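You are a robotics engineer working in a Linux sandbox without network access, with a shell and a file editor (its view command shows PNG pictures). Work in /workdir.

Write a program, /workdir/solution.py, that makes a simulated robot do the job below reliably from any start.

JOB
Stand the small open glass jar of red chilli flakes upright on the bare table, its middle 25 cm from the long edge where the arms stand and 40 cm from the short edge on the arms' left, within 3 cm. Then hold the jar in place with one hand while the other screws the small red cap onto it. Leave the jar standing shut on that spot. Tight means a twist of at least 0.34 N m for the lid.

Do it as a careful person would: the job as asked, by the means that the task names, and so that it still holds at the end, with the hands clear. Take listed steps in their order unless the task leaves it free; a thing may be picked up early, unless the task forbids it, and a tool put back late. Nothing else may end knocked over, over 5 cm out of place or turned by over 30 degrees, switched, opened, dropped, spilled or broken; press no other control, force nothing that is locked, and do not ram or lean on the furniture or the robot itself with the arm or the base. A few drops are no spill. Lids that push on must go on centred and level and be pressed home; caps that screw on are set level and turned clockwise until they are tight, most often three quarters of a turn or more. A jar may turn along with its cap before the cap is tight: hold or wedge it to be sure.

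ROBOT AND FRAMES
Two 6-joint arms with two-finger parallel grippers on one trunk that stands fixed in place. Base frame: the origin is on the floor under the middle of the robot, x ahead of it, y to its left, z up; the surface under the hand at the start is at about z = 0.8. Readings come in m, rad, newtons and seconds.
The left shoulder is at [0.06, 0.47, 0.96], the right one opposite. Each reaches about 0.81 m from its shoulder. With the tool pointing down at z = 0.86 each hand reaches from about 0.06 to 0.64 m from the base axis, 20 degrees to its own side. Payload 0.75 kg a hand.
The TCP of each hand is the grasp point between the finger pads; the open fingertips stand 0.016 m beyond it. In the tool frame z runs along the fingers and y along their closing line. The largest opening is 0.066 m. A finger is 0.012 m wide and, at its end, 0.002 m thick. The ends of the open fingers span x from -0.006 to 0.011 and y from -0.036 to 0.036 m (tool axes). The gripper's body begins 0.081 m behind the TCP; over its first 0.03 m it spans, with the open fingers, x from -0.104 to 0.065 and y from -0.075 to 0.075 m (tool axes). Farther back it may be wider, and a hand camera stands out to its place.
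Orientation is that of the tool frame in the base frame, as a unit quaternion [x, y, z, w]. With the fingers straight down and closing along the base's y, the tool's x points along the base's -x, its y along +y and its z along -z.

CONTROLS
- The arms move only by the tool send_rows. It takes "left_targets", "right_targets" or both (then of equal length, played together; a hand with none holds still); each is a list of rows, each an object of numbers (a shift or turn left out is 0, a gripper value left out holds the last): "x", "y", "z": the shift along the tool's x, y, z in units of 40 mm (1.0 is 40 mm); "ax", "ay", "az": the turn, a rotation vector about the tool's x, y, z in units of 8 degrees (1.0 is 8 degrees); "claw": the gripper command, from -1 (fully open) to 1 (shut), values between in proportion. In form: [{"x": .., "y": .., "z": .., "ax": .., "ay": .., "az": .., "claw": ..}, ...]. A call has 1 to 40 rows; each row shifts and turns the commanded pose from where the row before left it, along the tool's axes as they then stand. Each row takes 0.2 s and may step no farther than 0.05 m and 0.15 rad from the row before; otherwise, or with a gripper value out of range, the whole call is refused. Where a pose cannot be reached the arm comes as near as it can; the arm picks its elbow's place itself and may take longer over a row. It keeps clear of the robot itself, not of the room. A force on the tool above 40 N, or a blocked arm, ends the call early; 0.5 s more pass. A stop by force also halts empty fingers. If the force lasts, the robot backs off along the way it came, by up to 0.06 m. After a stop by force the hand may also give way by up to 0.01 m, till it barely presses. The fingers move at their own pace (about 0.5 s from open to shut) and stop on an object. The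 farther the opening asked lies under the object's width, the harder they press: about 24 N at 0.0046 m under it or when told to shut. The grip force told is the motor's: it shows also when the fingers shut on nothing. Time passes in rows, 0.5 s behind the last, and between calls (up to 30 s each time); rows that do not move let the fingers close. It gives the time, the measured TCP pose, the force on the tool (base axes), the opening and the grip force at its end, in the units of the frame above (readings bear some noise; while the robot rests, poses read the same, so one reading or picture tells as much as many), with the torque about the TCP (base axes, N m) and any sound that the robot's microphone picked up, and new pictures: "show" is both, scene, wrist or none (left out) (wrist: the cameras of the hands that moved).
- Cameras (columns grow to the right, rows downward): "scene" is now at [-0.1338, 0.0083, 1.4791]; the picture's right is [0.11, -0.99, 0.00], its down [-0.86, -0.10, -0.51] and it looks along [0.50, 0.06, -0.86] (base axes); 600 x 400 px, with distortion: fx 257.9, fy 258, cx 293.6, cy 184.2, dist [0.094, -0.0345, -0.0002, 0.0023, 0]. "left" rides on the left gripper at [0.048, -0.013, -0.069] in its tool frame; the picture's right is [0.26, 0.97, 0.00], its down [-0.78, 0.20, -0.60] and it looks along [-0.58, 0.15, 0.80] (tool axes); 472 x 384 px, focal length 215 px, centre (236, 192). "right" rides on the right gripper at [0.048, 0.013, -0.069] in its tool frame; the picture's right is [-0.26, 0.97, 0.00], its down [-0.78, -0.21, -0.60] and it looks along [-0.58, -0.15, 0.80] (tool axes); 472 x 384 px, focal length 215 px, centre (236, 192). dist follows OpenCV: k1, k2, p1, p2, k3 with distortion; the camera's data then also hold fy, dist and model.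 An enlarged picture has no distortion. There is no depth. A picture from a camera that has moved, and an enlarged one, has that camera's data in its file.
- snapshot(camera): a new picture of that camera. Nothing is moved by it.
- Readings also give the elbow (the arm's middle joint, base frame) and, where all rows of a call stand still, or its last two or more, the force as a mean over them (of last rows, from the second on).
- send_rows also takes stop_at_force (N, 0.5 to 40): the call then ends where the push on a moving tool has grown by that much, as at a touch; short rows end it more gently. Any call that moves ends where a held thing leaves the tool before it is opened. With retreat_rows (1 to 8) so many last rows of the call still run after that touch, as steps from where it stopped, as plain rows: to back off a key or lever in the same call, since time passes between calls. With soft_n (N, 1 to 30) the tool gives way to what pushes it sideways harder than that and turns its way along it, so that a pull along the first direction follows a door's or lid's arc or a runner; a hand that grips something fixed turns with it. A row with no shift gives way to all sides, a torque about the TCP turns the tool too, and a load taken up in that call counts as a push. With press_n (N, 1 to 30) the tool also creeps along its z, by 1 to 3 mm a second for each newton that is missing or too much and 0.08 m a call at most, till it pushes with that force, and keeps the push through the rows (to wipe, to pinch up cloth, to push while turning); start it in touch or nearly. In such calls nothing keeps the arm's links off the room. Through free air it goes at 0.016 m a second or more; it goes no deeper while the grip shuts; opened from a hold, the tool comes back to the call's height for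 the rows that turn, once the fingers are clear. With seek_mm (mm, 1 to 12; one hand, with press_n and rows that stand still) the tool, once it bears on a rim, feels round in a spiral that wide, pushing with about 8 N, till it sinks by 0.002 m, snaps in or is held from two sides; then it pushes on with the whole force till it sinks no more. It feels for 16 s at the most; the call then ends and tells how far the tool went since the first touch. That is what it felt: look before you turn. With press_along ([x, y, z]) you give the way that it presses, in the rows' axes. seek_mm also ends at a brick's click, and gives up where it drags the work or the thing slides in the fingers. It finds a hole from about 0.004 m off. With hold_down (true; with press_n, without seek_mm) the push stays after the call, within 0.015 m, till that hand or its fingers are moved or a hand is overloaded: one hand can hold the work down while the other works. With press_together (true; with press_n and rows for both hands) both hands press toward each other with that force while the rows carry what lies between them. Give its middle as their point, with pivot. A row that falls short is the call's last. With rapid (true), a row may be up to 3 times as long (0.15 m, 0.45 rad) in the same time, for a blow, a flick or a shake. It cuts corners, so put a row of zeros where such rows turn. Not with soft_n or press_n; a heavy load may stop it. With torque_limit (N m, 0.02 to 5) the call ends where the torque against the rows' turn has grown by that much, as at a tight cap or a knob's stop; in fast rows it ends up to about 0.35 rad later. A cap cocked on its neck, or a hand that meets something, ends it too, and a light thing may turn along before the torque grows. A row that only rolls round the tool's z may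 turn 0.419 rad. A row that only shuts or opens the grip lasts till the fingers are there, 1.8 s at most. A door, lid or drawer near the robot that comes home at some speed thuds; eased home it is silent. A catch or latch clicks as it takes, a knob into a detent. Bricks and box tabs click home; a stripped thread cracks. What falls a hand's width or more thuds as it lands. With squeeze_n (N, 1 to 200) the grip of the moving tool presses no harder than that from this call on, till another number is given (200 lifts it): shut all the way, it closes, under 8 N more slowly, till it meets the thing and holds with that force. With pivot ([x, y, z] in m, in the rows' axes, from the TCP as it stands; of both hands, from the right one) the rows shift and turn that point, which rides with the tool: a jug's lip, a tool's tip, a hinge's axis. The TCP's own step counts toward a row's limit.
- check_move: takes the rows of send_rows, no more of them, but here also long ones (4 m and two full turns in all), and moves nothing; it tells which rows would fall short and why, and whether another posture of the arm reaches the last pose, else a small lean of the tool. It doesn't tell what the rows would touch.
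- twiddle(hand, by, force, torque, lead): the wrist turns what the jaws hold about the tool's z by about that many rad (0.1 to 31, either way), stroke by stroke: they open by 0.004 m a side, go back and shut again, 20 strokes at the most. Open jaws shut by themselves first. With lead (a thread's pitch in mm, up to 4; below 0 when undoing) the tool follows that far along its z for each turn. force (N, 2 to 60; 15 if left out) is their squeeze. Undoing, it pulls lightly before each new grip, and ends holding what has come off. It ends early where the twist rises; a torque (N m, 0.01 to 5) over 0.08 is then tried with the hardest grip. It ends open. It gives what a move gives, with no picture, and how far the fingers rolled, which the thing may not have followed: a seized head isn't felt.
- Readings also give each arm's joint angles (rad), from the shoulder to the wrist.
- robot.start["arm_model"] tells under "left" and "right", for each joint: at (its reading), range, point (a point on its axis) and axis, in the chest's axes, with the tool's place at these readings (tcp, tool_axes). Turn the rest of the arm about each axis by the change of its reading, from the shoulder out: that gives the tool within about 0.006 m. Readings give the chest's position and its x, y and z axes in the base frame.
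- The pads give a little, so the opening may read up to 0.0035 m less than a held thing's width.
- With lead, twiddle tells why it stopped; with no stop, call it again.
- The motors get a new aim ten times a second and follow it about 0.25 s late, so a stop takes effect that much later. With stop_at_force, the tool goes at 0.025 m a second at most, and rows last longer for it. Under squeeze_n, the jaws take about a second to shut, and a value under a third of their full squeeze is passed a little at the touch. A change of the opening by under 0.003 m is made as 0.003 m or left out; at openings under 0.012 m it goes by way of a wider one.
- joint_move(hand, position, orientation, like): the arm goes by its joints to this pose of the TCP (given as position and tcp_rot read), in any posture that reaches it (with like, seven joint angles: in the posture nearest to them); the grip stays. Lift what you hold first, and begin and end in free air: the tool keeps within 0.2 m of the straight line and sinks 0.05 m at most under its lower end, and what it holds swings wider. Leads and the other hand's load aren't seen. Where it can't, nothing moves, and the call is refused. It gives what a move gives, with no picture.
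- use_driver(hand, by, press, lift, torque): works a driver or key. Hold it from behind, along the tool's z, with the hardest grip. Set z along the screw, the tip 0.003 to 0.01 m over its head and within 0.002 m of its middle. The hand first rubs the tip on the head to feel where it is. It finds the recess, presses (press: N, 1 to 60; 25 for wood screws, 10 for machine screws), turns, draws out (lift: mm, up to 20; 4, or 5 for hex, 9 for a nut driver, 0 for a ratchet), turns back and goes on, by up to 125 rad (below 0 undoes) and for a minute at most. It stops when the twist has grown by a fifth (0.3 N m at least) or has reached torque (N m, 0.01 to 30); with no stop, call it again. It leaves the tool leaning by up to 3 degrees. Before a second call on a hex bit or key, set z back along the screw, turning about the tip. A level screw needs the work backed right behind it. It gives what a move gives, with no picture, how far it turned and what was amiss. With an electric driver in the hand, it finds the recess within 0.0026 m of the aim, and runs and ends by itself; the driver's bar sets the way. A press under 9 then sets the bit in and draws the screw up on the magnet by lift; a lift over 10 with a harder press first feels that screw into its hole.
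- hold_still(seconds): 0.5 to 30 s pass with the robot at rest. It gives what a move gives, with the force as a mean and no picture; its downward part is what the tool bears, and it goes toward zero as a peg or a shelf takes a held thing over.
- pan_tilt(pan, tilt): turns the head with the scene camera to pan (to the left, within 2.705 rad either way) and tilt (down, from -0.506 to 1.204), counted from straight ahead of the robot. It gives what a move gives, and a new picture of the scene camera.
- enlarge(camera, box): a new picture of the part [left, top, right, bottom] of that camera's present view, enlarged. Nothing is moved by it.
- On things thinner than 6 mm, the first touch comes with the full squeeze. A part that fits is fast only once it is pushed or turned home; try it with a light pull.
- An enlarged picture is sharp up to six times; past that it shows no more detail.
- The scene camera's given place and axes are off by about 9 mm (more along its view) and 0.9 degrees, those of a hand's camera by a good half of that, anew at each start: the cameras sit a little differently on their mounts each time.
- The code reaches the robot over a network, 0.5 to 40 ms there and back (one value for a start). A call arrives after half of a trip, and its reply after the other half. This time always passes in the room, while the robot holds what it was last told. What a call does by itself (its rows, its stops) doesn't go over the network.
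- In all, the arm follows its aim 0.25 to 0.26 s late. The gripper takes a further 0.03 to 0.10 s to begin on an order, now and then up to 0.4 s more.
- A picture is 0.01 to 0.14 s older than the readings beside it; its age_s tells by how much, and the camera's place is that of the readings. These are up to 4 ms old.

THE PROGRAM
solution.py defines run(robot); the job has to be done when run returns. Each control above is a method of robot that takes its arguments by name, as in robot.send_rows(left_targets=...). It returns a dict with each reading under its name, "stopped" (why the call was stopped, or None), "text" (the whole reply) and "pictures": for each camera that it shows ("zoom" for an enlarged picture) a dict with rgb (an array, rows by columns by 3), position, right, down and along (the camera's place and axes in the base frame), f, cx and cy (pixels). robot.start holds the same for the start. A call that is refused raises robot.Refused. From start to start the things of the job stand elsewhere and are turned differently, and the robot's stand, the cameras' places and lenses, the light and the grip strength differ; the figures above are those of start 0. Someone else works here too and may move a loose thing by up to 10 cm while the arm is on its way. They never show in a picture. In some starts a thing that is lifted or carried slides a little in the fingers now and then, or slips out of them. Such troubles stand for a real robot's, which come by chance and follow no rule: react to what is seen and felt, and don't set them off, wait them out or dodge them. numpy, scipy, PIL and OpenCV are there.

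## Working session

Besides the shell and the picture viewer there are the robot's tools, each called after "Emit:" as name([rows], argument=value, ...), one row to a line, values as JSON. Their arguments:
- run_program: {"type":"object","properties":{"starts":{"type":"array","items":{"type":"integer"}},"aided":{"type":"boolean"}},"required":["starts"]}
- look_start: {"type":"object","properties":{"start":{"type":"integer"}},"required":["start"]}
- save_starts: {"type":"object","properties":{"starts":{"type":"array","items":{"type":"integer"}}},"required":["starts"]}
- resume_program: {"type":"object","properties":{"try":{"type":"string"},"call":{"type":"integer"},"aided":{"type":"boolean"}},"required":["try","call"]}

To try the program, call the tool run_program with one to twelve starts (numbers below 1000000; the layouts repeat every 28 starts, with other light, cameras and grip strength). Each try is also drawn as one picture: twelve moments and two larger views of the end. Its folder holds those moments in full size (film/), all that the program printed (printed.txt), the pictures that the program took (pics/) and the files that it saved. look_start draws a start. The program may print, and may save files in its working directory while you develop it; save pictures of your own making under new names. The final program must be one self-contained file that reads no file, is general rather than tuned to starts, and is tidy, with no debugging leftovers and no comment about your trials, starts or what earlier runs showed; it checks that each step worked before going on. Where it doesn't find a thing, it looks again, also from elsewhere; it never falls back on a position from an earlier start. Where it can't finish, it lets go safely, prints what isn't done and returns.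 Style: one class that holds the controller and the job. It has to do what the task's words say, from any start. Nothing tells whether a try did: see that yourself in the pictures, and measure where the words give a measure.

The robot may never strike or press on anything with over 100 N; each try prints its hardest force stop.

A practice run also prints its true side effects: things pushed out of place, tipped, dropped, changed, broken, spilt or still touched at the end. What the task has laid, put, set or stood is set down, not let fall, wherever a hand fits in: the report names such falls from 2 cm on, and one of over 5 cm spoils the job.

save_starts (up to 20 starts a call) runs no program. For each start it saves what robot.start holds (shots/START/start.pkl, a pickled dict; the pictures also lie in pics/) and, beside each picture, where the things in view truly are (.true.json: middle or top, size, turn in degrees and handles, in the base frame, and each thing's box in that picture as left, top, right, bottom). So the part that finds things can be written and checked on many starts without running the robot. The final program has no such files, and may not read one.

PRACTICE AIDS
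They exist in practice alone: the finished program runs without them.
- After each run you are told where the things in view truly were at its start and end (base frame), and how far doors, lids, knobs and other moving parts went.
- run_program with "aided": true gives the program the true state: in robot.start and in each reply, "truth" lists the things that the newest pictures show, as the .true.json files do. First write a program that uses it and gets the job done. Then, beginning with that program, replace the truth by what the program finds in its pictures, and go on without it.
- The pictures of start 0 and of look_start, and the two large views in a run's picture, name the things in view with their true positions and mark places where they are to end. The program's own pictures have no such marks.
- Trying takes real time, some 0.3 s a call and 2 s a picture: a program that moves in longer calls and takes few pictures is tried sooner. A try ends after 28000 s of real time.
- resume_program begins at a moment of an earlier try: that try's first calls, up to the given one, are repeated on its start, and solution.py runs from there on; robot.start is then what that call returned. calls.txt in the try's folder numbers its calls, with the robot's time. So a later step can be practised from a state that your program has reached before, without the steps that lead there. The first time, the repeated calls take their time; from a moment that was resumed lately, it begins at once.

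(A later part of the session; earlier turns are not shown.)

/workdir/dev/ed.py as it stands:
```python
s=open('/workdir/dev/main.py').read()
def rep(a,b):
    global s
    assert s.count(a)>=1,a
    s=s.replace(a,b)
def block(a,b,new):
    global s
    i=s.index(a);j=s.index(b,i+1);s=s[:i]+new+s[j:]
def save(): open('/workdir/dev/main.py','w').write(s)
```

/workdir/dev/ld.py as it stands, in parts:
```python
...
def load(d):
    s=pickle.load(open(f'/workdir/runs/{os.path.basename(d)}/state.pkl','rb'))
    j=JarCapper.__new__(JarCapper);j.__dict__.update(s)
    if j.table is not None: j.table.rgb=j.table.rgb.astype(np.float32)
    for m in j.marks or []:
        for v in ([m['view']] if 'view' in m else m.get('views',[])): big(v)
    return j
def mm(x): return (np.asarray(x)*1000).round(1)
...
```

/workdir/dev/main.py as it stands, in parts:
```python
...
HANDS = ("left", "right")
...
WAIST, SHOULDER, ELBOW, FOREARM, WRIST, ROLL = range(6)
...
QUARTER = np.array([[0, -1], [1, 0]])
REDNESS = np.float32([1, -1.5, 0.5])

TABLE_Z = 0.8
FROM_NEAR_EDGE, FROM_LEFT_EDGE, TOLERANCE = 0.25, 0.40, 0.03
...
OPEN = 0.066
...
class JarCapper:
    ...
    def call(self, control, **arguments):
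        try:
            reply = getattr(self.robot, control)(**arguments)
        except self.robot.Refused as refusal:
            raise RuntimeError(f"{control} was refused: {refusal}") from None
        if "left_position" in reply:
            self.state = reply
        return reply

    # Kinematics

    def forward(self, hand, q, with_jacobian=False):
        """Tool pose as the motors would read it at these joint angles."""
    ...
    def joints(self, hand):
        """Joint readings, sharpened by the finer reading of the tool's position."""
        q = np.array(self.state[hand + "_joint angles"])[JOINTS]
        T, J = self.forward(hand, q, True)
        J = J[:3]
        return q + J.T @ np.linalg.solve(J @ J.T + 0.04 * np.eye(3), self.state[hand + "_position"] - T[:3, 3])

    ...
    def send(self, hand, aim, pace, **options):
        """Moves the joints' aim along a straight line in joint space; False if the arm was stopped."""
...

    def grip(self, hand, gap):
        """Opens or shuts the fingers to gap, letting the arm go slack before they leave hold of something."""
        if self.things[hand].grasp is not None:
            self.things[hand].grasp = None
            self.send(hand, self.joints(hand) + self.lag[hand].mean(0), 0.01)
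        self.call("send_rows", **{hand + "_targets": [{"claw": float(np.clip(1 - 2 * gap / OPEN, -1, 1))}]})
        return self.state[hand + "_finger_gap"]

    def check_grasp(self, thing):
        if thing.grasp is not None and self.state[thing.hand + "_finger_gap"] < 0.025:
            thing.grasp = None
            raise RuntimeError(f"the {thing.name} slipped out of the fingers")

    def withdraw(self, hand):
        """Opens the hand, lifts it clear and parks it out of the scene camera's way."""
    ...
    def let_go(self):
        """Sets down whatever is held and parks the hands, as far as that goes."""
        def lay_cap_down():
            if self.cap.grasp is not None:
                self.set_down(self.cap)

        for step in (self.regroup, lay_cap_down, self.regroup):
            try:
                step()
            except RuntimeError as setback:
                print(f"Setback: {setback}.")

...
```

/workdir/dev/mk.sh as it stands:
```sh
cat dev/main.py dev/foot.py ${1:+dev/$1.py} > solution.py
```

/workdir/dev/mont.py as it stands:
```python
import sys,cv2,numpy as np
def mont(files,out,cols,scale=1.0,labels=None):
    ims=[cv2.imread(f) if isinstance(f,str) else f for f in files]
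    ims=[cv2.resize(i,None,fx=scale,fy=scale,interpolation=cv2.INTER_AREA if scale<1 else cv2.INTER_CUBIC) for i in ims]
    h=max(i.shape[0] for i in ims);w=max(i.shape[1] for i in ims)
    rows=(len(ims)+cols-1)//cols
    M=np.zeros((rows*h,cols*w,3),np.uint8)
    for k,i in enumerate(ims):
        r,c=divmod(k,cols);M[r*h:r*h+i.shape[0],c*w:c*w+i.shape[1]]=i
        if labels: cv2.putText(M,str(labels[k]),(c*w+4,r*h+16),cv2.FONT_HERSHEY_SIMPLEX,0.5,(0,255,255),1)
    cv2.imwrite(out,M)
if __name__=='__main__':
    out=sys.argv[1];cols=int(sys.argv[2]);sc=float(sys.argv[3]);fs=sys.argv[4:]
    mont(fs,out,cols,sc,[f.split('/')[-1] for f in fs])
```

View /workdir/runs/023_start3/film.png

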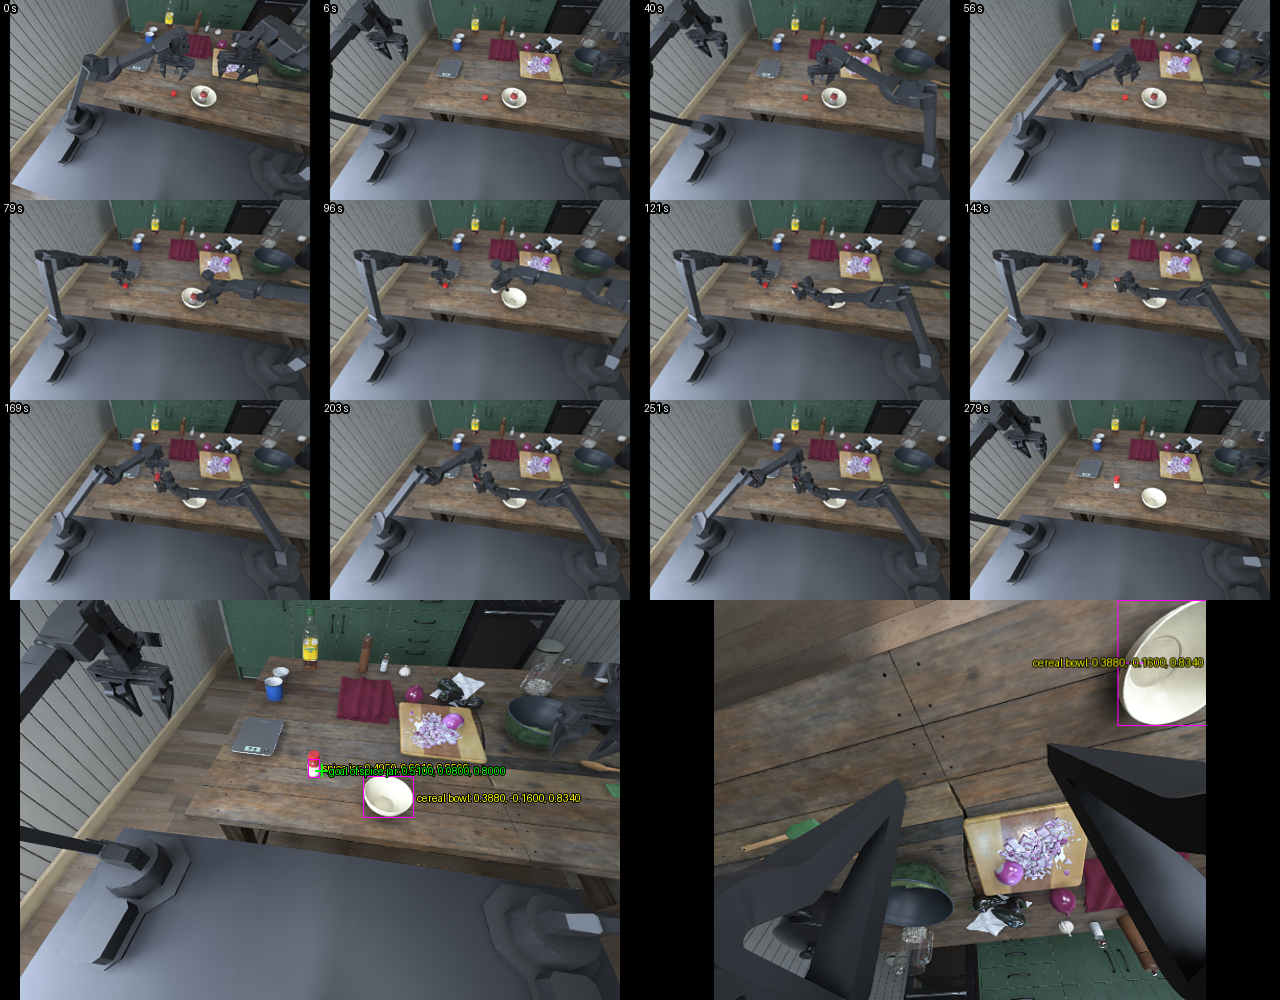

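```bash
cd /workdir; grep -B7 -A5 '!#181' runs/023_start3/out.txt | cut -c1-200; echo; grep -B8 -A5 '!#241' runs/023_start6/out.txt | cut -c1-200; echo; grep -B8 -A5 '!#201' runs/023_start18/out.txt | cut -c1-200
```

```text
    drive #174 l send at [499.1  94.4 907.3] miss [-0.5  0.5 -2. ] 0.5 F [19.6, -16.9, 17.2] tw 0.11 rMz -0.06 gap 37.6 el 0.57 t 221.7
    drive #175 l send at [498.8  94.7 907.1] miss [ 0.2 -0.1 -2.1] 0.7 F [20.5, -17.4, 18.3] tw 0.06 rMz -0.07 gap 37.6 el 0.59 t 222.8
    drive #176 l send at [498.6  94.8 907.1] miss [-0.   0.  -2.3] 0.6 F [7.5, -5.5, 11.1] tw 0.06 rMz -0.02 gap 37.6 el 0.59 t 223.8
    drive #177 l send at [499.2  94.6 906.7] miss [-0.8  0.4 -2. ] 0.4 F [17.6, -14.5, 16.0] tw 0.05 rMz -0.06 gap 37.6 el 0.56 t 224.7
    drive #178 l send at [499.3  94.6 906.6] miss [-0.2  0.1 -2.1] 0.5 F [-20.7, 19.3, 3.0] tw 0.11 rMz -0.11 gap 37.6 el 0.56 t 225.8
    drive #179 l send at [499.3  94.6 906.6] miss [-0.2  0.1 -2.3] 0.5 F [-13.1, 12.3, 5.9] tw 0.08 rMz -0.02 gap 37.6 el 0.56 t 226.5
== regrip_cap #179 t 226.5
   !#181 send_rows stopped in row 1 (left hand): the force on the tool passed its limit at 40 N (the readings are from after the stop); the commanded pose is now the measured one
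    drive #182 l send at [498.7  94.7 905.8] miss [ 0.5 -0.3 -0.1] 0.3 F [5.8, -3.8, 1.8] tw -0.10 rMz 0.03 gap 38.6 el 0.54 t 231.4
  gauge #184 off [  0.3  -0.4 -13.7] tilts [ 0. -0.] [-0.3  0.4] [0.59 0.69] free | truth [ -1.   0. -13.] 0 0 yaw -85.0 66.0
== shut cap #184 t 232.1
    drive #186 l send at [498.7  94.  904.8] miss [-0.6  1.1 -0.4] 0.3 F [-11.1, 7.9, 10.3] tw 0.05 rMz -0.02 gap 37.6 el 0.52 t 234.6
    drive #187 l send at [498.8  93.9 904.6] miss [-0.2  0.3 -2.2] 0.2 F [5.7, -5.7, 18.0] tw 0.08 rMz 0.01 gap 37.6 el 0.51 t 235.7

== shut cap #232 t 287.3
    drive #234 l send at [506.1 140.  906.9] miss [-0.8  0.7 -0.4] 1.1 F [5.8, -5.2, 6.8] tw 0.22 rMz -0.21 gap 38.4 el 0.62 t 290.1
    drive #235 l send at [506.  140.  906.5] miss [-0.1  0.1 -1.8] 1.6 F [-3.0, 2.6, 3.5] tw 0.32 rMz -0.30 gap 38.4 el 0.62 t 290.9
    drive #236 l send at [506.  139.9 906.2] miss [-0.1  0.3 -2. ] 2.0 F [-4.9, 2.3, 1.9] tw 0.37 rMz -0.29 gap 38.4 el 0.63 t 291.8
    drive #237 l send at [506.3 139.7 906.3] miss [-0.5  0.2 -2.3] 2.2 F [21.2, -15.2, 12.5] tw 0.48 rMz -0.33 gap 38.4 el 0.63 t 292.5
    drive #238 l send at [505.8 139.9 906.3] miss [ 0.3 -0.  -2.3] 2.2 F [-20.9, 14.8, -2.9] tw 0.52 rMz -0.42 gap 38.4 el 0.63 t 293.3
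  gauge #240 off [  0.3   0.4 -15.5] tilts [0.1 0.1] [1.2 1.2] [0.54 0.77] held | truth [  1.   1. -14.] 1 1 yaw -72.0 -2.0
== regroup #240 t 294.0
   !#241 send_rows stopped in row 2 (left hand): the force on the tool passed its limit at 40 N (the readings are from after the stop); the commanded pose is now the measured one
    drive #243 l send at [511.  136.7 955.9] miss [ -3.6   2.2 -11. ] 2.2 F [28.2, -20.2, 5.8] tw 0.00 rMz 0.00 gap 66.0 el 0.58 t 298.9
    drive #244 l send at [ 468.1  168.  1003.6] miss [-0.8  0.7 -3.6] 1.1 F [21.6, -18.0, 5.2] tw 0.06 rMz 0.02 gap 66.0 el 0.83 t 300.2
    drive #245 l send at [ 326.5  446.3 1144.3] miss [ 3.5 -4.6 -4.3] 1.5 F [10.8, -2.5, 8.3] tw -0.00 rMz 0.01 gap 66.0 el 1.58 t 304.2
    drive #248 r send at [510.4 136.  949.7] miss [-2.3  1.3 -4.7] 0.6 F [16.3, 16.5, -7.0]  rMz 0.02 gap 66.0 el 0.98 t 308.7
    drive #249 r send at [ 479.7   96.9 1007.1] miss [-1.3  0.3 -7.1] 0.8 F [14.8, 17.6, -3.4]  rMz 0.02 gap 66.0 el 1.30 t 310.0

  gauge #192 off [ -0.3   0.3 -15.4] tilts [-0.   0.1] [-0.3 -0.9] [0.61 0.5 ] free | truth [ -1.   1. -14.] 1 1 yaw -72.0 12.0
    drive #193 l send at [457.7  84.9 906.5] miss [ 0.3  0.1 -1.8] 0.4 F [-3.3, 2.5, -7.9] tw -0.06 rMz 0.03 gap 48.4 el 0.70 t 236.9
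  gauge #195 off [ -0.1   0.2 -15.4] tilts [0. 0.] [-0.1 -0.5] [0.61 0.44] free | truth [  0.   0. -14.] 1 1 yaw -72.0 12.0
== shut cap #195 t 237.7
    drive #197 l send at [458.9  85.2 907.5] miss [-0.5  0.2 -2. ] 2.2 F [-16.3, 16.2, 4.3] tw 0.47 rMz -0.41 gap 38.3 el 0.71 t 240.1
    drive #198 l send at [459.2  85.  907.5] miss [-0.5  0.4 -2.2] 2.4 F [-21.0, 18.3, 0.6] tw 0.56 rMz -0.43 gap 38.3 el 0.70 t 240.9
  gauge #200 off [  0.4   0.2 -15.1] tilts [0.1 0. ] [0.5 0.4] [0.6  0.56] held | truth [  0.   0. -14.] 0 1 yaw -72.0 -2.0
== regroup #200 t 241.6
   !#201 send_rows stopped in row 3 (left hand): the force on the tool passed its limit at 40 N (the readings are from after the stop); the commanded pose is now the measured one
    drive #203 l send at [465.9  79.3 959. ] miss [ -4.7   4.2 -14.1] 2.8 F [2.3, -1.8, -6.2] tw -0.01 rMz 0.06 gap 66.1 el 0.56 t 246.6
    drive #204 l send at [ 427.   116.9 1007.4] miss [-1.8  1.3 -7.4] 1.5 F [21.2, -21.5, 7.1] tw 0.04 rMz 0.08 gap 66.1 el 0.87 t 248.0
    drive #205 l send at [ 327.4  445.8 1141. ] miss [ 2.6 -4.1 -1. ] 1.9 F [12.2, -1.6, 7.8] tw 0.04 rMz 0.07 gap 66.1 el 1.61 t 252.1
    drive #208 r send at [464.4  79.3 955.9] miss [ -2.6   3.  -10.9] 1.1 F [11.8, 15.4, -7.3]  rMz -0.06 gap 65.8 el 1.47 t 256.5
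    drive #209 r send at [ 432.7   40.4 1006.1] miss [-0.3  1.4 -6.1] 1.0 F [12.4, 13.2, -6.7]  rMz 0.07 gap 65.8 el 1.70 t 257.9
```

```bash
cd /workdir; cat > dev/t.py <<'EOF'
import pickle,numpy as np
for r,a,b in (('023_start3',178,187),('023_start6',237,244),('023_start18',196,204)):
    L=pickle.load(open(f'/workdir/runs/{r}/log.pkl','rb'))
    for i in range(a,b):
        n,k,o=L[i]
        if 'left_position' not in o or n=='enlarge': continue
        t={x['name']:x for x in o.get('truth') or []}
        rows=k.get('left_targets') or []
        print(i,o['time'],len(rows),{a:round(b,3) for a,b in (rows[0] if rows else {}).items()},o['left_position'],o['left_joint angles'],o['left_wrist_force'],o['left_finger_gap'],*[(t[m]['centre'],t[m]['tilt'],t[m]['yaw']) for m in('spice jar','lid') if m in t])
    print()
EOF
python dev/t.py
```

```text
178 225.8 3 {'x': 0.003, 'y': 0.006, 'z': 0.056, 'ax': -0.024, 'ay': 0.013, 'az': 0.58} [0.4988, 0.0876, 0.9123] [0.712, 0.935, 0.0, 0.564, 0.012, 1.613, 0.892] [-20.7, 19.3, 3.0] 0.0376 ([0.499, 0.091, 0.85], 0, -84.0) ([0.499, 0.091, 0.895], 0, -13.0)
179 226.5 1 {'x': 0.0, 'y': 0.0, 'z': 0.002, 'ax': -0.001, 'ay': 0.001, 'az': 0.337} [0.4989, 0.0876, 0.9123] [0.712, 0.935, 0.0, 0.564, 0.012, 1.614, 0.845] [-13.1, 12.3, 5.9] 0.0376 ([0.499, 0.091, 0.85], 0, -84.0) ([0.499, 0.091, 0.895], 0, -15.0)
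180 227.6 3 {'x': -0.019, 'y': -0.02, 'z': -0.197, 'ax': 0.059, 'ay': -0.053, 'az': -0.026} [0.4987, 0.0881, 0.9129] [0.712, 0.942, 0.0, 0.548, 0.012, 1.628, 0.845] [-28.7, 24.6, -7.2] 0.0376 ([0.499, 0.092, 0.85], 0, -84.0) ([0.499, 0.091, 0.895], 0, -15.0)
181 228.3 1 {'claw': -0.455} [0.4988, 0.0874, 0.9114] [0.712, 0.948, 0.0, 0.541, 0.014, 1.63, 0.845] [13.4, -12.7, 3.4] 0.0477 ([0.5, 0.091, 0.851], 0, -84.0) ([0.5, 0.091, 0.895], 0, -16.0)
182 231.4 13 {'x': 0.0, 'y': 0.0, 'z': -0.0, 'ax': -0.001, 'ay': 0.0, 'az': -0.822} [0.4982, 0.0877, 0.9115] [0.712, 0.946, 0.0, 0.545, 0.014, 1.63, 2.33] [5.8, -3.8, 1.8] 0.0386 ([0.499, 0.092, 0.851], 0, -85.0) ([0.499, 0.092, 0.897], 0, 66.0)
183 232.1 1 {} [0.4982, 0.0877, 0.9115] [0.712, 0.946, 0.0, 0.545, 0.014, 1.63, 2.33] [5.6, -3.8, 0.4] 0.0386 ([0.499, 0.092, 0.851], 0, -85.0) ([0.498, 0.092, 0.897], 0, 66.0)
185 233.4 1 {'claw': 1.0} [0.4977, 0.0881, 0.9124] [0.712, 0.956, 0.0, 0.522, 0.014, 1.649, 2.335] [-27.3, 22.8, -4.0] 0.0376 ([0.498, 0.093, 0.851], 1, -85.0) ([0.498, 0.092, 0.897], 1, 66.0)
186 234.6 3 {'x': -0.019, 'y': 0.018, 'z': 0.217, 'ax': -0.079, 'ay': -0.072, 'az': 0.609} [0.4982, 0.0872, 0.9105] [0.714, 0.962, 0.0, 0.518, 0.014, 1.646, 2.086] [-11.1, 7.9, 10.3] 0.0376 ([0.499, 0.092, 0.85], 0, -85.0) ([0.499, 0.092, 0.896], 0, 52.0)

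237 292.5 1 {'x': 0.001, 'y': -0.001, 'z': -0.047, 'ax': 0.021, 'ay': 0.012, 'az': 0.329} [0.5095, 0.134, 0.9095] [0.641, 0.906, 0.0, 0.628, 0.003, 1.663, 2.115] [21.2, -15.2, 12.5] 0.0384 ([0.509, 0.139, 0.85], 1, -71.0) ([0.509, 0.14, 0.895], 1, 1.0)
238 293.3 1 {'x': -0.0, 'y': 0.001, 'z': 0.023, 'ax': -0.01, 'ay': -0.006, 'az': 0.301} [0.5091, 0.1341, 0.9095] [0.641, 0.904, 0.0, 0.632, 0.005, 1.663, 2.073] [-20.9, 14.8, -2.9] 0.0384 ([0.508, 0.139, 0.85], 1, -72.0) ([0.509, 0.14, 0.895], 1, -2.0)
239 294.0 1 {} [0.5091, 0.134, 0.9096] [0.641, 0.906, 0.0, 0.63, 0.003, 1.665, 2.073] [-18.8, 14.2, -1.7] 0.0384 ([0.508, 0.139, 0.85], 1, -72.0) ([0.509, 0.14, 0.895], 1, -2.0)
241 295.7 2 {'x': 0.011, 'y': -0.048, 'z': -0.241, 'ax': 0.144, 'ay': 0.068, 'az': -0.142} [0.5102, 0.1335, 0.9108] [0.641, 0.915, 0.0, 0.609, 0.003, 1.677, 2.075] [-20.1, 14.8, -6.9] 0.0384 ([0.51, 0.139, 0.851], 1, -72.0) ([0.51, 0.139, 0.896], 1, -2.0)
242 296.7 1 {'claw': -1.0} [0.5107, 0.1331, 0.9125] [0.641, 0.916, 0.0, 0.6, 0.003, 1.681, 2.075] [15.0, -11.0, 5.1] 0.066 ([0.509, 0.139, 0.851], 1, -72.0) ([0.51, 0.139, 0.896], 1, -2.0)
243 298.9 7 {'x': 0.007, 'y': -0.011, 'z': -0.229, 'ax': 0.102, 'ay': 0.056, 'az': 0.0} [0.514, 0.131, 0.9597] [0.641, 0.845, 0.0, 0.576, 0.002, 1.691, 2.075] [28.2, -20.2, 5.8] 0.066 ([0.509, 0.139, 0.851], 1, -72.0) ([0.51, 0.139, 0.895], 1, -2.0)

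196 239.0 1 {'claw': 1.0} [0.4619, 0.0856, 0.9043] [0.757, 0.88, 0.0, 0.696, 0.014, 1.63, 2.447] [27.1, -26.4, 1.2] 0.0383 ([0.463, 0.087, 0.85], 1, -72.0) ([0.463, 0.087, 0.895], 1, 12.0)
197 240.1 3 {'x': -0.013, 'y': 0.007, 'z': 0.281, 'ax': -0.097, 'ay': -0.107, 'az': 0.592} [0.4624, 0.0855, 0.904] [0.757, 0.874, 0.0, 0.707, 0.014, 1.62, 2.234] [-16.3, 16.2, 4.3] 0.0383 ([0.463, 0.087, 0.85], 0, -72.0) ([0.463, 0.087, 0.895], 1, 0.0)
198 240.9 1 {'x': 0.002, 'y': -0.002, 'z': -0.075, 'ax': 0.032, 'ay': 0.022, 'az': 0.308} [0.4626, 0.0854, 0.904] [0.757, 0.878, 0.0, 0.7, 0.014, 1.623, 2.196] [-21.0, 18.3, 0.6] 0.0383 ([0.463, 0.087, 0.85], 0, -72.0) ([0.463, 0.087, 0.895], 1, -2.0)
199 241.6 1 {} [0.4627, 0.0854, 0.904] [0.757, 0.88, 0.0, 0.7, 0.014, 1.625, 2.194] [-19.6, 17.5, 0.9] 0.0383 ([0.463, 0.087, 0.85], 0, -72.0) ([0.463, 0.087, 0.895], 1, -2.0)
201 243.6 3 {'x': 0.03, 'y': -0.042, 'z': -0.209, 'ax': 0.12, 'ay': 0.075, 'az': -0.103} [0.4644, 0.0845, 0.9069] [0.757, 0.883, 0.0, 0.681, 0.012, 1.632, 2.197] [-23.9, 20.4, -9.0] 0.0383 ([0.465, 0.086, 0.853], 0, -72.0) ([0.465, 0.086, 0.898], 0, -2.0)
202 244.5 1 {'claw': -1.0} [0.4648, 0.084, 0.9064] [0.757, 0.883, 0.0, 0.681, 0.014, 1.628, 2.197] [12.8, -12.6, 4.5] 0.0661 ([0.465, 0.086, 0.853], 0, -72.0) ([0.465, 0.086, 0.898], 0, -2.0)
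203 246.6 7 {'x': 0.017, 'y': -0.019, 'z': -0.236, 'ax': 0.082, 'ay': 0.059, 'az': 0.002} [0.4698, 0.0796, 0.9557] [0.757, 0.862, 0.0, 0.555, 0.012, 1.71, 2.197] [2.3, -1.8, -6.2] 0.0661 ([0.465, 0.086, 0.853], 0, -72.0) ([0.465, 0.086, 0.897], 0, -2.0)
```

```bash
cd /workdir/dev; cat > t.py <<'EOF'
from ld import *
for r in ('023_start3','023_start6','023_start18','023_start5','023_start19'):
    j=load(r)
    for h in HANDS:
        D=[d for d in j.drives if d['hand']==h and d['ok']]
        tau=np.array([j.forward(h,d['q'],True)[1].T@np.r_[d['F'],d['M']] for d in D]);e=np.array([d['aim']-d['q'] for d in D])
        out=[]
        for k in range(6):
            A=np.c_[tau[:,k],np.ones(len(D))];c=np.linalg.lstsq(A,e[:,k],rcond=None)[0]
            out.append('%6.1f %5.1f (%4.1f) t%.2f'%(1e3*c[0],1e3*c[1],1e3*np.std(A@c-e[:,k]),np.percentile(abs(tau[:,k]),80)))
        print(r[4:],h[0],' | '.join(out))
j=load('023_start3')
for d in j.drives:
    if d['hand']=='left' and 150<d['call']<215:
        tau=j.forward('left',d['q'],True)[1].T@np.r_[d['F'],d['M']]
        print(d['call'],mm(d['aim']-d['q']),tau.round(2),d['F'])
print(mm(j.lag['left']))
EOF
python t.py
```

```text
start3 l   -0.9   3.3 ( 3.4) t0.53 |   -1.2 -13.1 (20.5) t5.93 |   -0.6  23.1 (22.6) t7.02 |   -8.8  -8.0 ( 3.2) t0.20 |   -0.4 -15.6 (14.6) t5.64 |  -65.0   4.2 ( 4.5) t0.07
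start3 r   -1.0  -0.0 ( 2.4) t0.61 |   -4.6 -10.0 (16.7) t4.37 |   -1.6  -2.6 ( 8.9) t4.40 |  -20.8  -0.9 ( 7.6) t0.09 |   -0.3  -2.8 ( 7.3) t2.45 |  -34.4  -0.5 ( 7.0) t0.08
start6 l   -1.7   1.4 ( 4.4) t0.51 |   -2.0  -7.5 (16.7) t4.10 |   -0.5  12.4 (16.0) t5.66 |   -6.1  -5.8 ( 4.0) t0.21 |   -0.7  -8.7 (10.5) t4.48 |  -72.1   1.4 ( 5.1) t0.11
start6 r   -1.5   0.9 ( 2.7) t0.67 |   -4.5 -15.0 (15.6) t4.58 |   -2.5  -4.8 ( 6.6) t3.78 |  -17.2   2.2 ( 9.6) t0.08 |    0.3  -2.6 ( 7.3) t2.17 |  -14.3  -1.0 ( 9.5) t0.07
start18 l   -4.5   1.5 ( 4.5) t0.59 |   -3.1  -4.9 (18.3) t6.81 |   -1.0  11.5 (13.6) t5.62 |   -8.0  -5.0 ( 4.1) t0.30 |   -0.1  -5.8 ( 9.4) t4.29 |  -81.0  -0.6 ( 5.3) t0.09
start18 r   -3.3   0.2 ( 3.2) t0.68 |   -4.2 -10.5 (16.0) t4.63 |   -1.9  -4.4 ( 6.7) t4.24 |   -0.1   8.2 ( 8.6) t0.10 |    0.1  -1.8 ( 8.0) t2.26 |  -10.1  -5.8 ( 7.1) t0.07
start5 l   -2.5   0.5 ( 3.8) t0.59 |   -2.8  -5.1 (15.6) t3.91 |   -0.9   6.1 ( 6.4) t5.31 |   -9.9  -6.1 ( 4.0) t0.28 |   -0.0  -3.0 ( 4.7) t3.59 |  -79.3   0.9 ( 4.6) t0.09
start5 r   -1.9   0.1 ( 2.8) t0.76 |   -5.5 -11.7 (15.0) t4.14 |   -2.1  -2.0 ( 6.2) t3.47 |    1.8  -2.7 (12.8) t0.09 |   -0.2  -4.3 ( 7.4) t2.27 |  -29.3   1.9 (12.4) t0.08
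start19 l   -4.4   2.6 ( 4.2) t1.02 |   -2.7   1.2 (15.1) t5.86 |   -0.6  10.1 ( 7.3) t6.17 |  -12.5  -5.1 ( 4.7) t0.48 |   -0.7  -4.4 ( 7.8) t3.80 |  -74.6   2.4 ( 5.4) t0.17
start19 r   -0.7   0.5 ( 3.2) t0.44 |   -4.1  -8.8 (19.9) t5.33 |   -2.6  -1.9 ( 6.0) t4.82 |  -31.3   1.8 ( 7.1) t0.08 |    0.3  -3.2 ( 8.3) t2.84 |    9.7  -0.8 ( 6.5) t0.07
151 [ 4.7  5.3 10.7 -6.8 -3.5 -4.3] [-0.1  -1.33 -0.3  -0.02  0.52  0.05] [-1.7, 1.6, 2.6]
152 [ 4.5 -0.1 17.  -6.8 -7.5 -1.3] [-1.1  -8.61 -9.13 -0.4  -5.81  0.09] [24.5, -19.0, 12.9]
153 [ 4.3  9.1  7.7 -6.9 -3.3  0.7] [-0.21  0.94  4.52 -0.07  4.87  0.05] [-20.5, 18.2, -0.3]
156 [  3.  -18.8  13.5  -9.  -10.9  11.8] [ 0.23  1.92  1.58 -0.02  0.77 -0.04] [-2.8, 2.0, -2.9]
160 [ 2.8  5.9  9.3 -9.1 -6.3 -6.3] [-0.5  -5.86 -5.53 -0.04 -3.04  0.09] [12.8, -10.2, 9.2]
161 [ 2.8  3.4  9.  -9.1 -6.5 -3.3] [-0.06 -1.12  0.27  0.1   1.02  0.03] [-4.4, 3.9, 2.2]
162 [  2.8  -0.1  16.2  -9.1 -12.9  -9.3] [-0.08  1.29  4.94  0.19  5.27  0.06] [-21.4, 18.7, -0.5]
163 [  2.8  -2.3  26.8  -9.1 -18.5  -8.3] [-0.17 -8.92 -8.57  0.15 -4.84  0.05] [20.4, -17.5, 14.1]
164 [  2.7   3.2  27.5  -9.1 -19.9  -5.3] [-0.55  1.34  4.51 -0.03  4.75  0.06] [-18.9, 17.6, -0.8]
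165 [  2.8   2.   30.3  -9.1 -20.5  -8.3] [-0.21 -6.63 -5.08  0.   -1.93  0.12] [9.2, -7.8, 11.3]
166 [ 2.7 14.   9.8 -9.1 -6.  -6.3] [ -0.51 -10.42  -9.53  -0.13  -4.94   0.06] [21.5, -17.7, 16.8]
169 [  2.7 -20.4  13.6  -8.4 -14.4  10.3] [-0.25  4.46  4.9  -0.05  3.13 -0.01] [-12.7, 11.7, -6.8]
173 [  4.    2.2  28.7  -8.7 -19.9  -4.3] [-0.69 -4.47 -2.43 -0.32  0.09  0.05] [2.6, -0.8, 8.6]
174 [  3.9  -2.2  39.   -8.7 -25.3  -4.3] [ -0.19 -10.33  -8.98  -0.06  -4.38   0.11] [19.6, -16.9, 17.2]
175 [  3.8  11.8  22.5  -8.7 -14.7  -6.3] [ -0.25 -10.94  -9.51   0.13  -4.53   0.06] [20.5, -17.4, 18.3]
176 [  3.9   2.1  25.2  -8.7 -17.7  -6.3] [-0.51 -6.2  -4.39 -0.23 -1.24  0.06] [7.5, -5.5, 11.1]
177 [  4.2  -8.1  46.8  -8.6 -31.2  -2.3] [-0.41 -9.58 -8.13 -0.2  -3.83  0.05] [17.6, -14.5, 16.0]
178 [  3.6   3.5  46.4  -6.8 -30.5  -3.3] [-0.66 -0.49  4.02 -0.2   5.53  0.11] [-20.7, 19.3, 3.0]
179 [  3.7   3.5  46.8  -6.8 -31.   -3.3] [-0.47 -2.57  1.4  -0.08  3.55  0.08] [-13.1, 12.3, 5.9]
182 [  3.4 -31.3  32.4  -8.9 -23.7  14.9] [-0.44 -1.05 -1.42 -0.05 -1.04 -0.1 ] [5.8, -3.8, 1.8]
186 [  2.5  -1.9  59.   -8.5 -40.6   3.7] [ 0.74 -5.13 -0.58  0.35  2.87  0.05] [-11.1, 7.9, 10.3]
187 [  2.4  -0.2  65.9  -8.5 -45.1   2.7] [  0.23 -10.47  -6.4   -0.07  -1.25   0.08] [5.7, -5.7, 18.0]
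188 [  2.5   3.5  65.6  -8.5 -45.5   0.7] [ 1.09 -5.42  0.57  0.4   4.5   0.03] [-19.4, 14.4, 10.9]
189 [  2.3   8.8  54.8  -8.6 -38.4  -0.3] [  0.32 -10.28  -5.44   0.2   -0.13   0.11] [0.6, -1.5, 17.9]
190 [  2.5   7.9  46.2  -8.5 -33.   -1.3] [ 0.37 -8.12 -3.6   0.03  0.8   0.09] [-3.5, 2.0, 14.4]
191 [  2.1   7.8  37.6  -6.6 -28.2  -2.3] [ 0.49 -5.3  -1.61  0.15  1.42  0.14] [-6.9, 4.6, 9.5]
194 [  3.6 -25.1  35.4  -6.8 -26.9  15.1] [ 0.05 -3.61 -4.29  0.02 -3.16 -0.01] [13.4, -11.8, 5.5]
197 [ -0.  -35.7  69.9  -7.2 -50.1   7.1] [ 0.15  3.69  6.34 -0.01  6.16 -0.04] [-24.6, 21.2, -3.5]
200 [  4.9 -55.7  48.5  -4.9 -28.1   5.1] [0.05 5.65 4.96 0.04 2.64 0.02] [-12.3, 10.6, -9.0]
203 [  4.9 -64.6  85.1  -3.9 -54.7   5.1] [-0.23  5.67  5.59 -0.04  3.71  0.05] [-15.4, 13.9, -8.8]
206 [  6.7 -17.2  50.4  -4.  -24.5   9.1] [-0.81 -8.57 -8.65 -0.02 -5.74  0.05] [23.9, -19.1, 12.3]
208 [  9.2 -24.   75.1   2.2 -41.1 -27.3] [-0.62  0.74  3.94 -0.49  4.93  0.47] [-19.8, 17.5, 0.8]
209 [  9.3 -11.6  67.9   2.2 -32.8 -25.3] [ -1.64 -10.76  -9.23  -0.69  -5.01   0.53] [22.7, -17.0, 16.7]
214 [  3.9 -55.1  37.2  -7.1 -28.8   9.7] [ 0.12 -3.76 -7.48  0.11 -7.08 -0.02] [27.9, -24.3, 7.2]
[[  8.7 -46.4  10.3  -8.3 -15.   10.8]
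 [  5.3 -19.1  30.   -6.9 -15.   14.6]]
```

```bash
cd /workdir/dev; python - <<'EOF'
import pickle,glob
seen=set()
for d in glob.glob('/workdir/runs/0[12]*'):
    try: L=pickle.load(open(d+'/log.pkl','rb'))
    except Exception: continue
    for n,k,o in L:
        if o.get('stopped'): seen.add((n,str(o['stopped'])[:150]))
for s in seen: print(s)
EOF
cat > t.py <<'EOF'
exec(open('/workdir/dev/ed.py').read())
block('    def grip(self','    def check_grasp','''    def grip(self, hand, gap):
        """Opens or shuts the fingers to gap, letting the arm rest slack before they leave hold of something."""
        if self.things[hand].grasp is not None:
            self.things[hand].grasp = None
            slack = self.lag[hand].mean(0)
            slack[SHOULDER] = self.lag[hand][:, SHOULDER] @ [0.3, 0.7]
            self.send(hand, self.joints(hand) + slack, 0.01)
        rows = [{"claw": float(np.clip(1 - 2 * gap / OPEN, -1, 1))}]
        for _ in range(3):
            if not self.call("send_rows", **{hand + "_targets": rows})["stopped"]:
                return self.state[hand + "_finger_gap"]
        raise RuntimeError(f"the {hand} fingers are held up")

''')
rep('''            self.state = reply
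        return reply
''','''            self.state = reply
            for hand in (h for h in HANDS if f"({h} hand)" in reply["text"] and reply["stopped"]):
                self.aim[hand] = self.joints(hand)
        return reply
''')
rep('except RuntimeError as setback','except SETBACKS as setback')
rep('''REDNESS = np.float32([1, -1.5, 0.5])
''','''REDNESS = np.float32([1, -1.5, 0.5])
SETBACKS = (RuntimeError, ValueError, cv2.error)
''')
save()
EOF
python t.py; cd ..; sh dev/mk.sh; python -c "import solution"
```

```text
('send_rows', 'stopped in row 1 (left hand): the force on the tool passed its limit at 40 N (the readings are from after the stop); the commanded pose is now the mea')
('send_rows', 'stopped in row 24 (left hand): the force on the tool passed its limit at 40 N (the readings are from after the stop) (hand on the other arm); the comm')
('send_rows', 'stopped in row 4 (left hand): the held thing left the tool; the commanded pose is now the measured one')
('twiddle', 'the twist at the wrist rose to the torque asked for')
('send_rows', 'stopped in row 2 (left hand): the force on the tool passed its limit at 40 N (the readings are from after the stop); the commanded pose is now the mea')
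('send_rows', 'stopped in row 3 (left hand): the force on the tool passed its limit at 40 N (the readings are from after the stop); the commanded pose is now the mea')
('send_rows', 'stopped in row 8 (left hand): the force on the tool passed its limit at 40 N (the readings are from after the stop) (hand on the other arm); the comma')
('send_rows', 'stopped in row 9 (left hand): the force on the tool passed its limit at 40 N (the readings are from after the stop) (hand on the other arm); the comma')
('send_rows', 'stopped in row 19 (left hand): the force on the tool passed its limit at 40 N (the readings are from after the stop) (hand on the other arm); the comm')
('send_rows', 'stopped in row 5 (right hand): the held thing left the tool; the commanded pose is now the measured one')
('send_rows', 'stopped in row 3 (left hand): the torque grew by the amount asked; the commanded pose is now the measured one')
('send_rows', 'stopped in row 4 (left hand): the force on the tool passed its limit at 40 N (the readings are from after the stop); the commanded pose is now the mea')
('send_rows', 'stopped in row 21 (left hand): the force on the tool passed its limit at 40 N (the readings are from after the stop) (hand on the other arm); the comm')
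('send_rows', 'stopped in row 3 (right hand): the force on the tool passed its limit at 40 N (the readings are from after the stop); the commanded pose is now the me')
```

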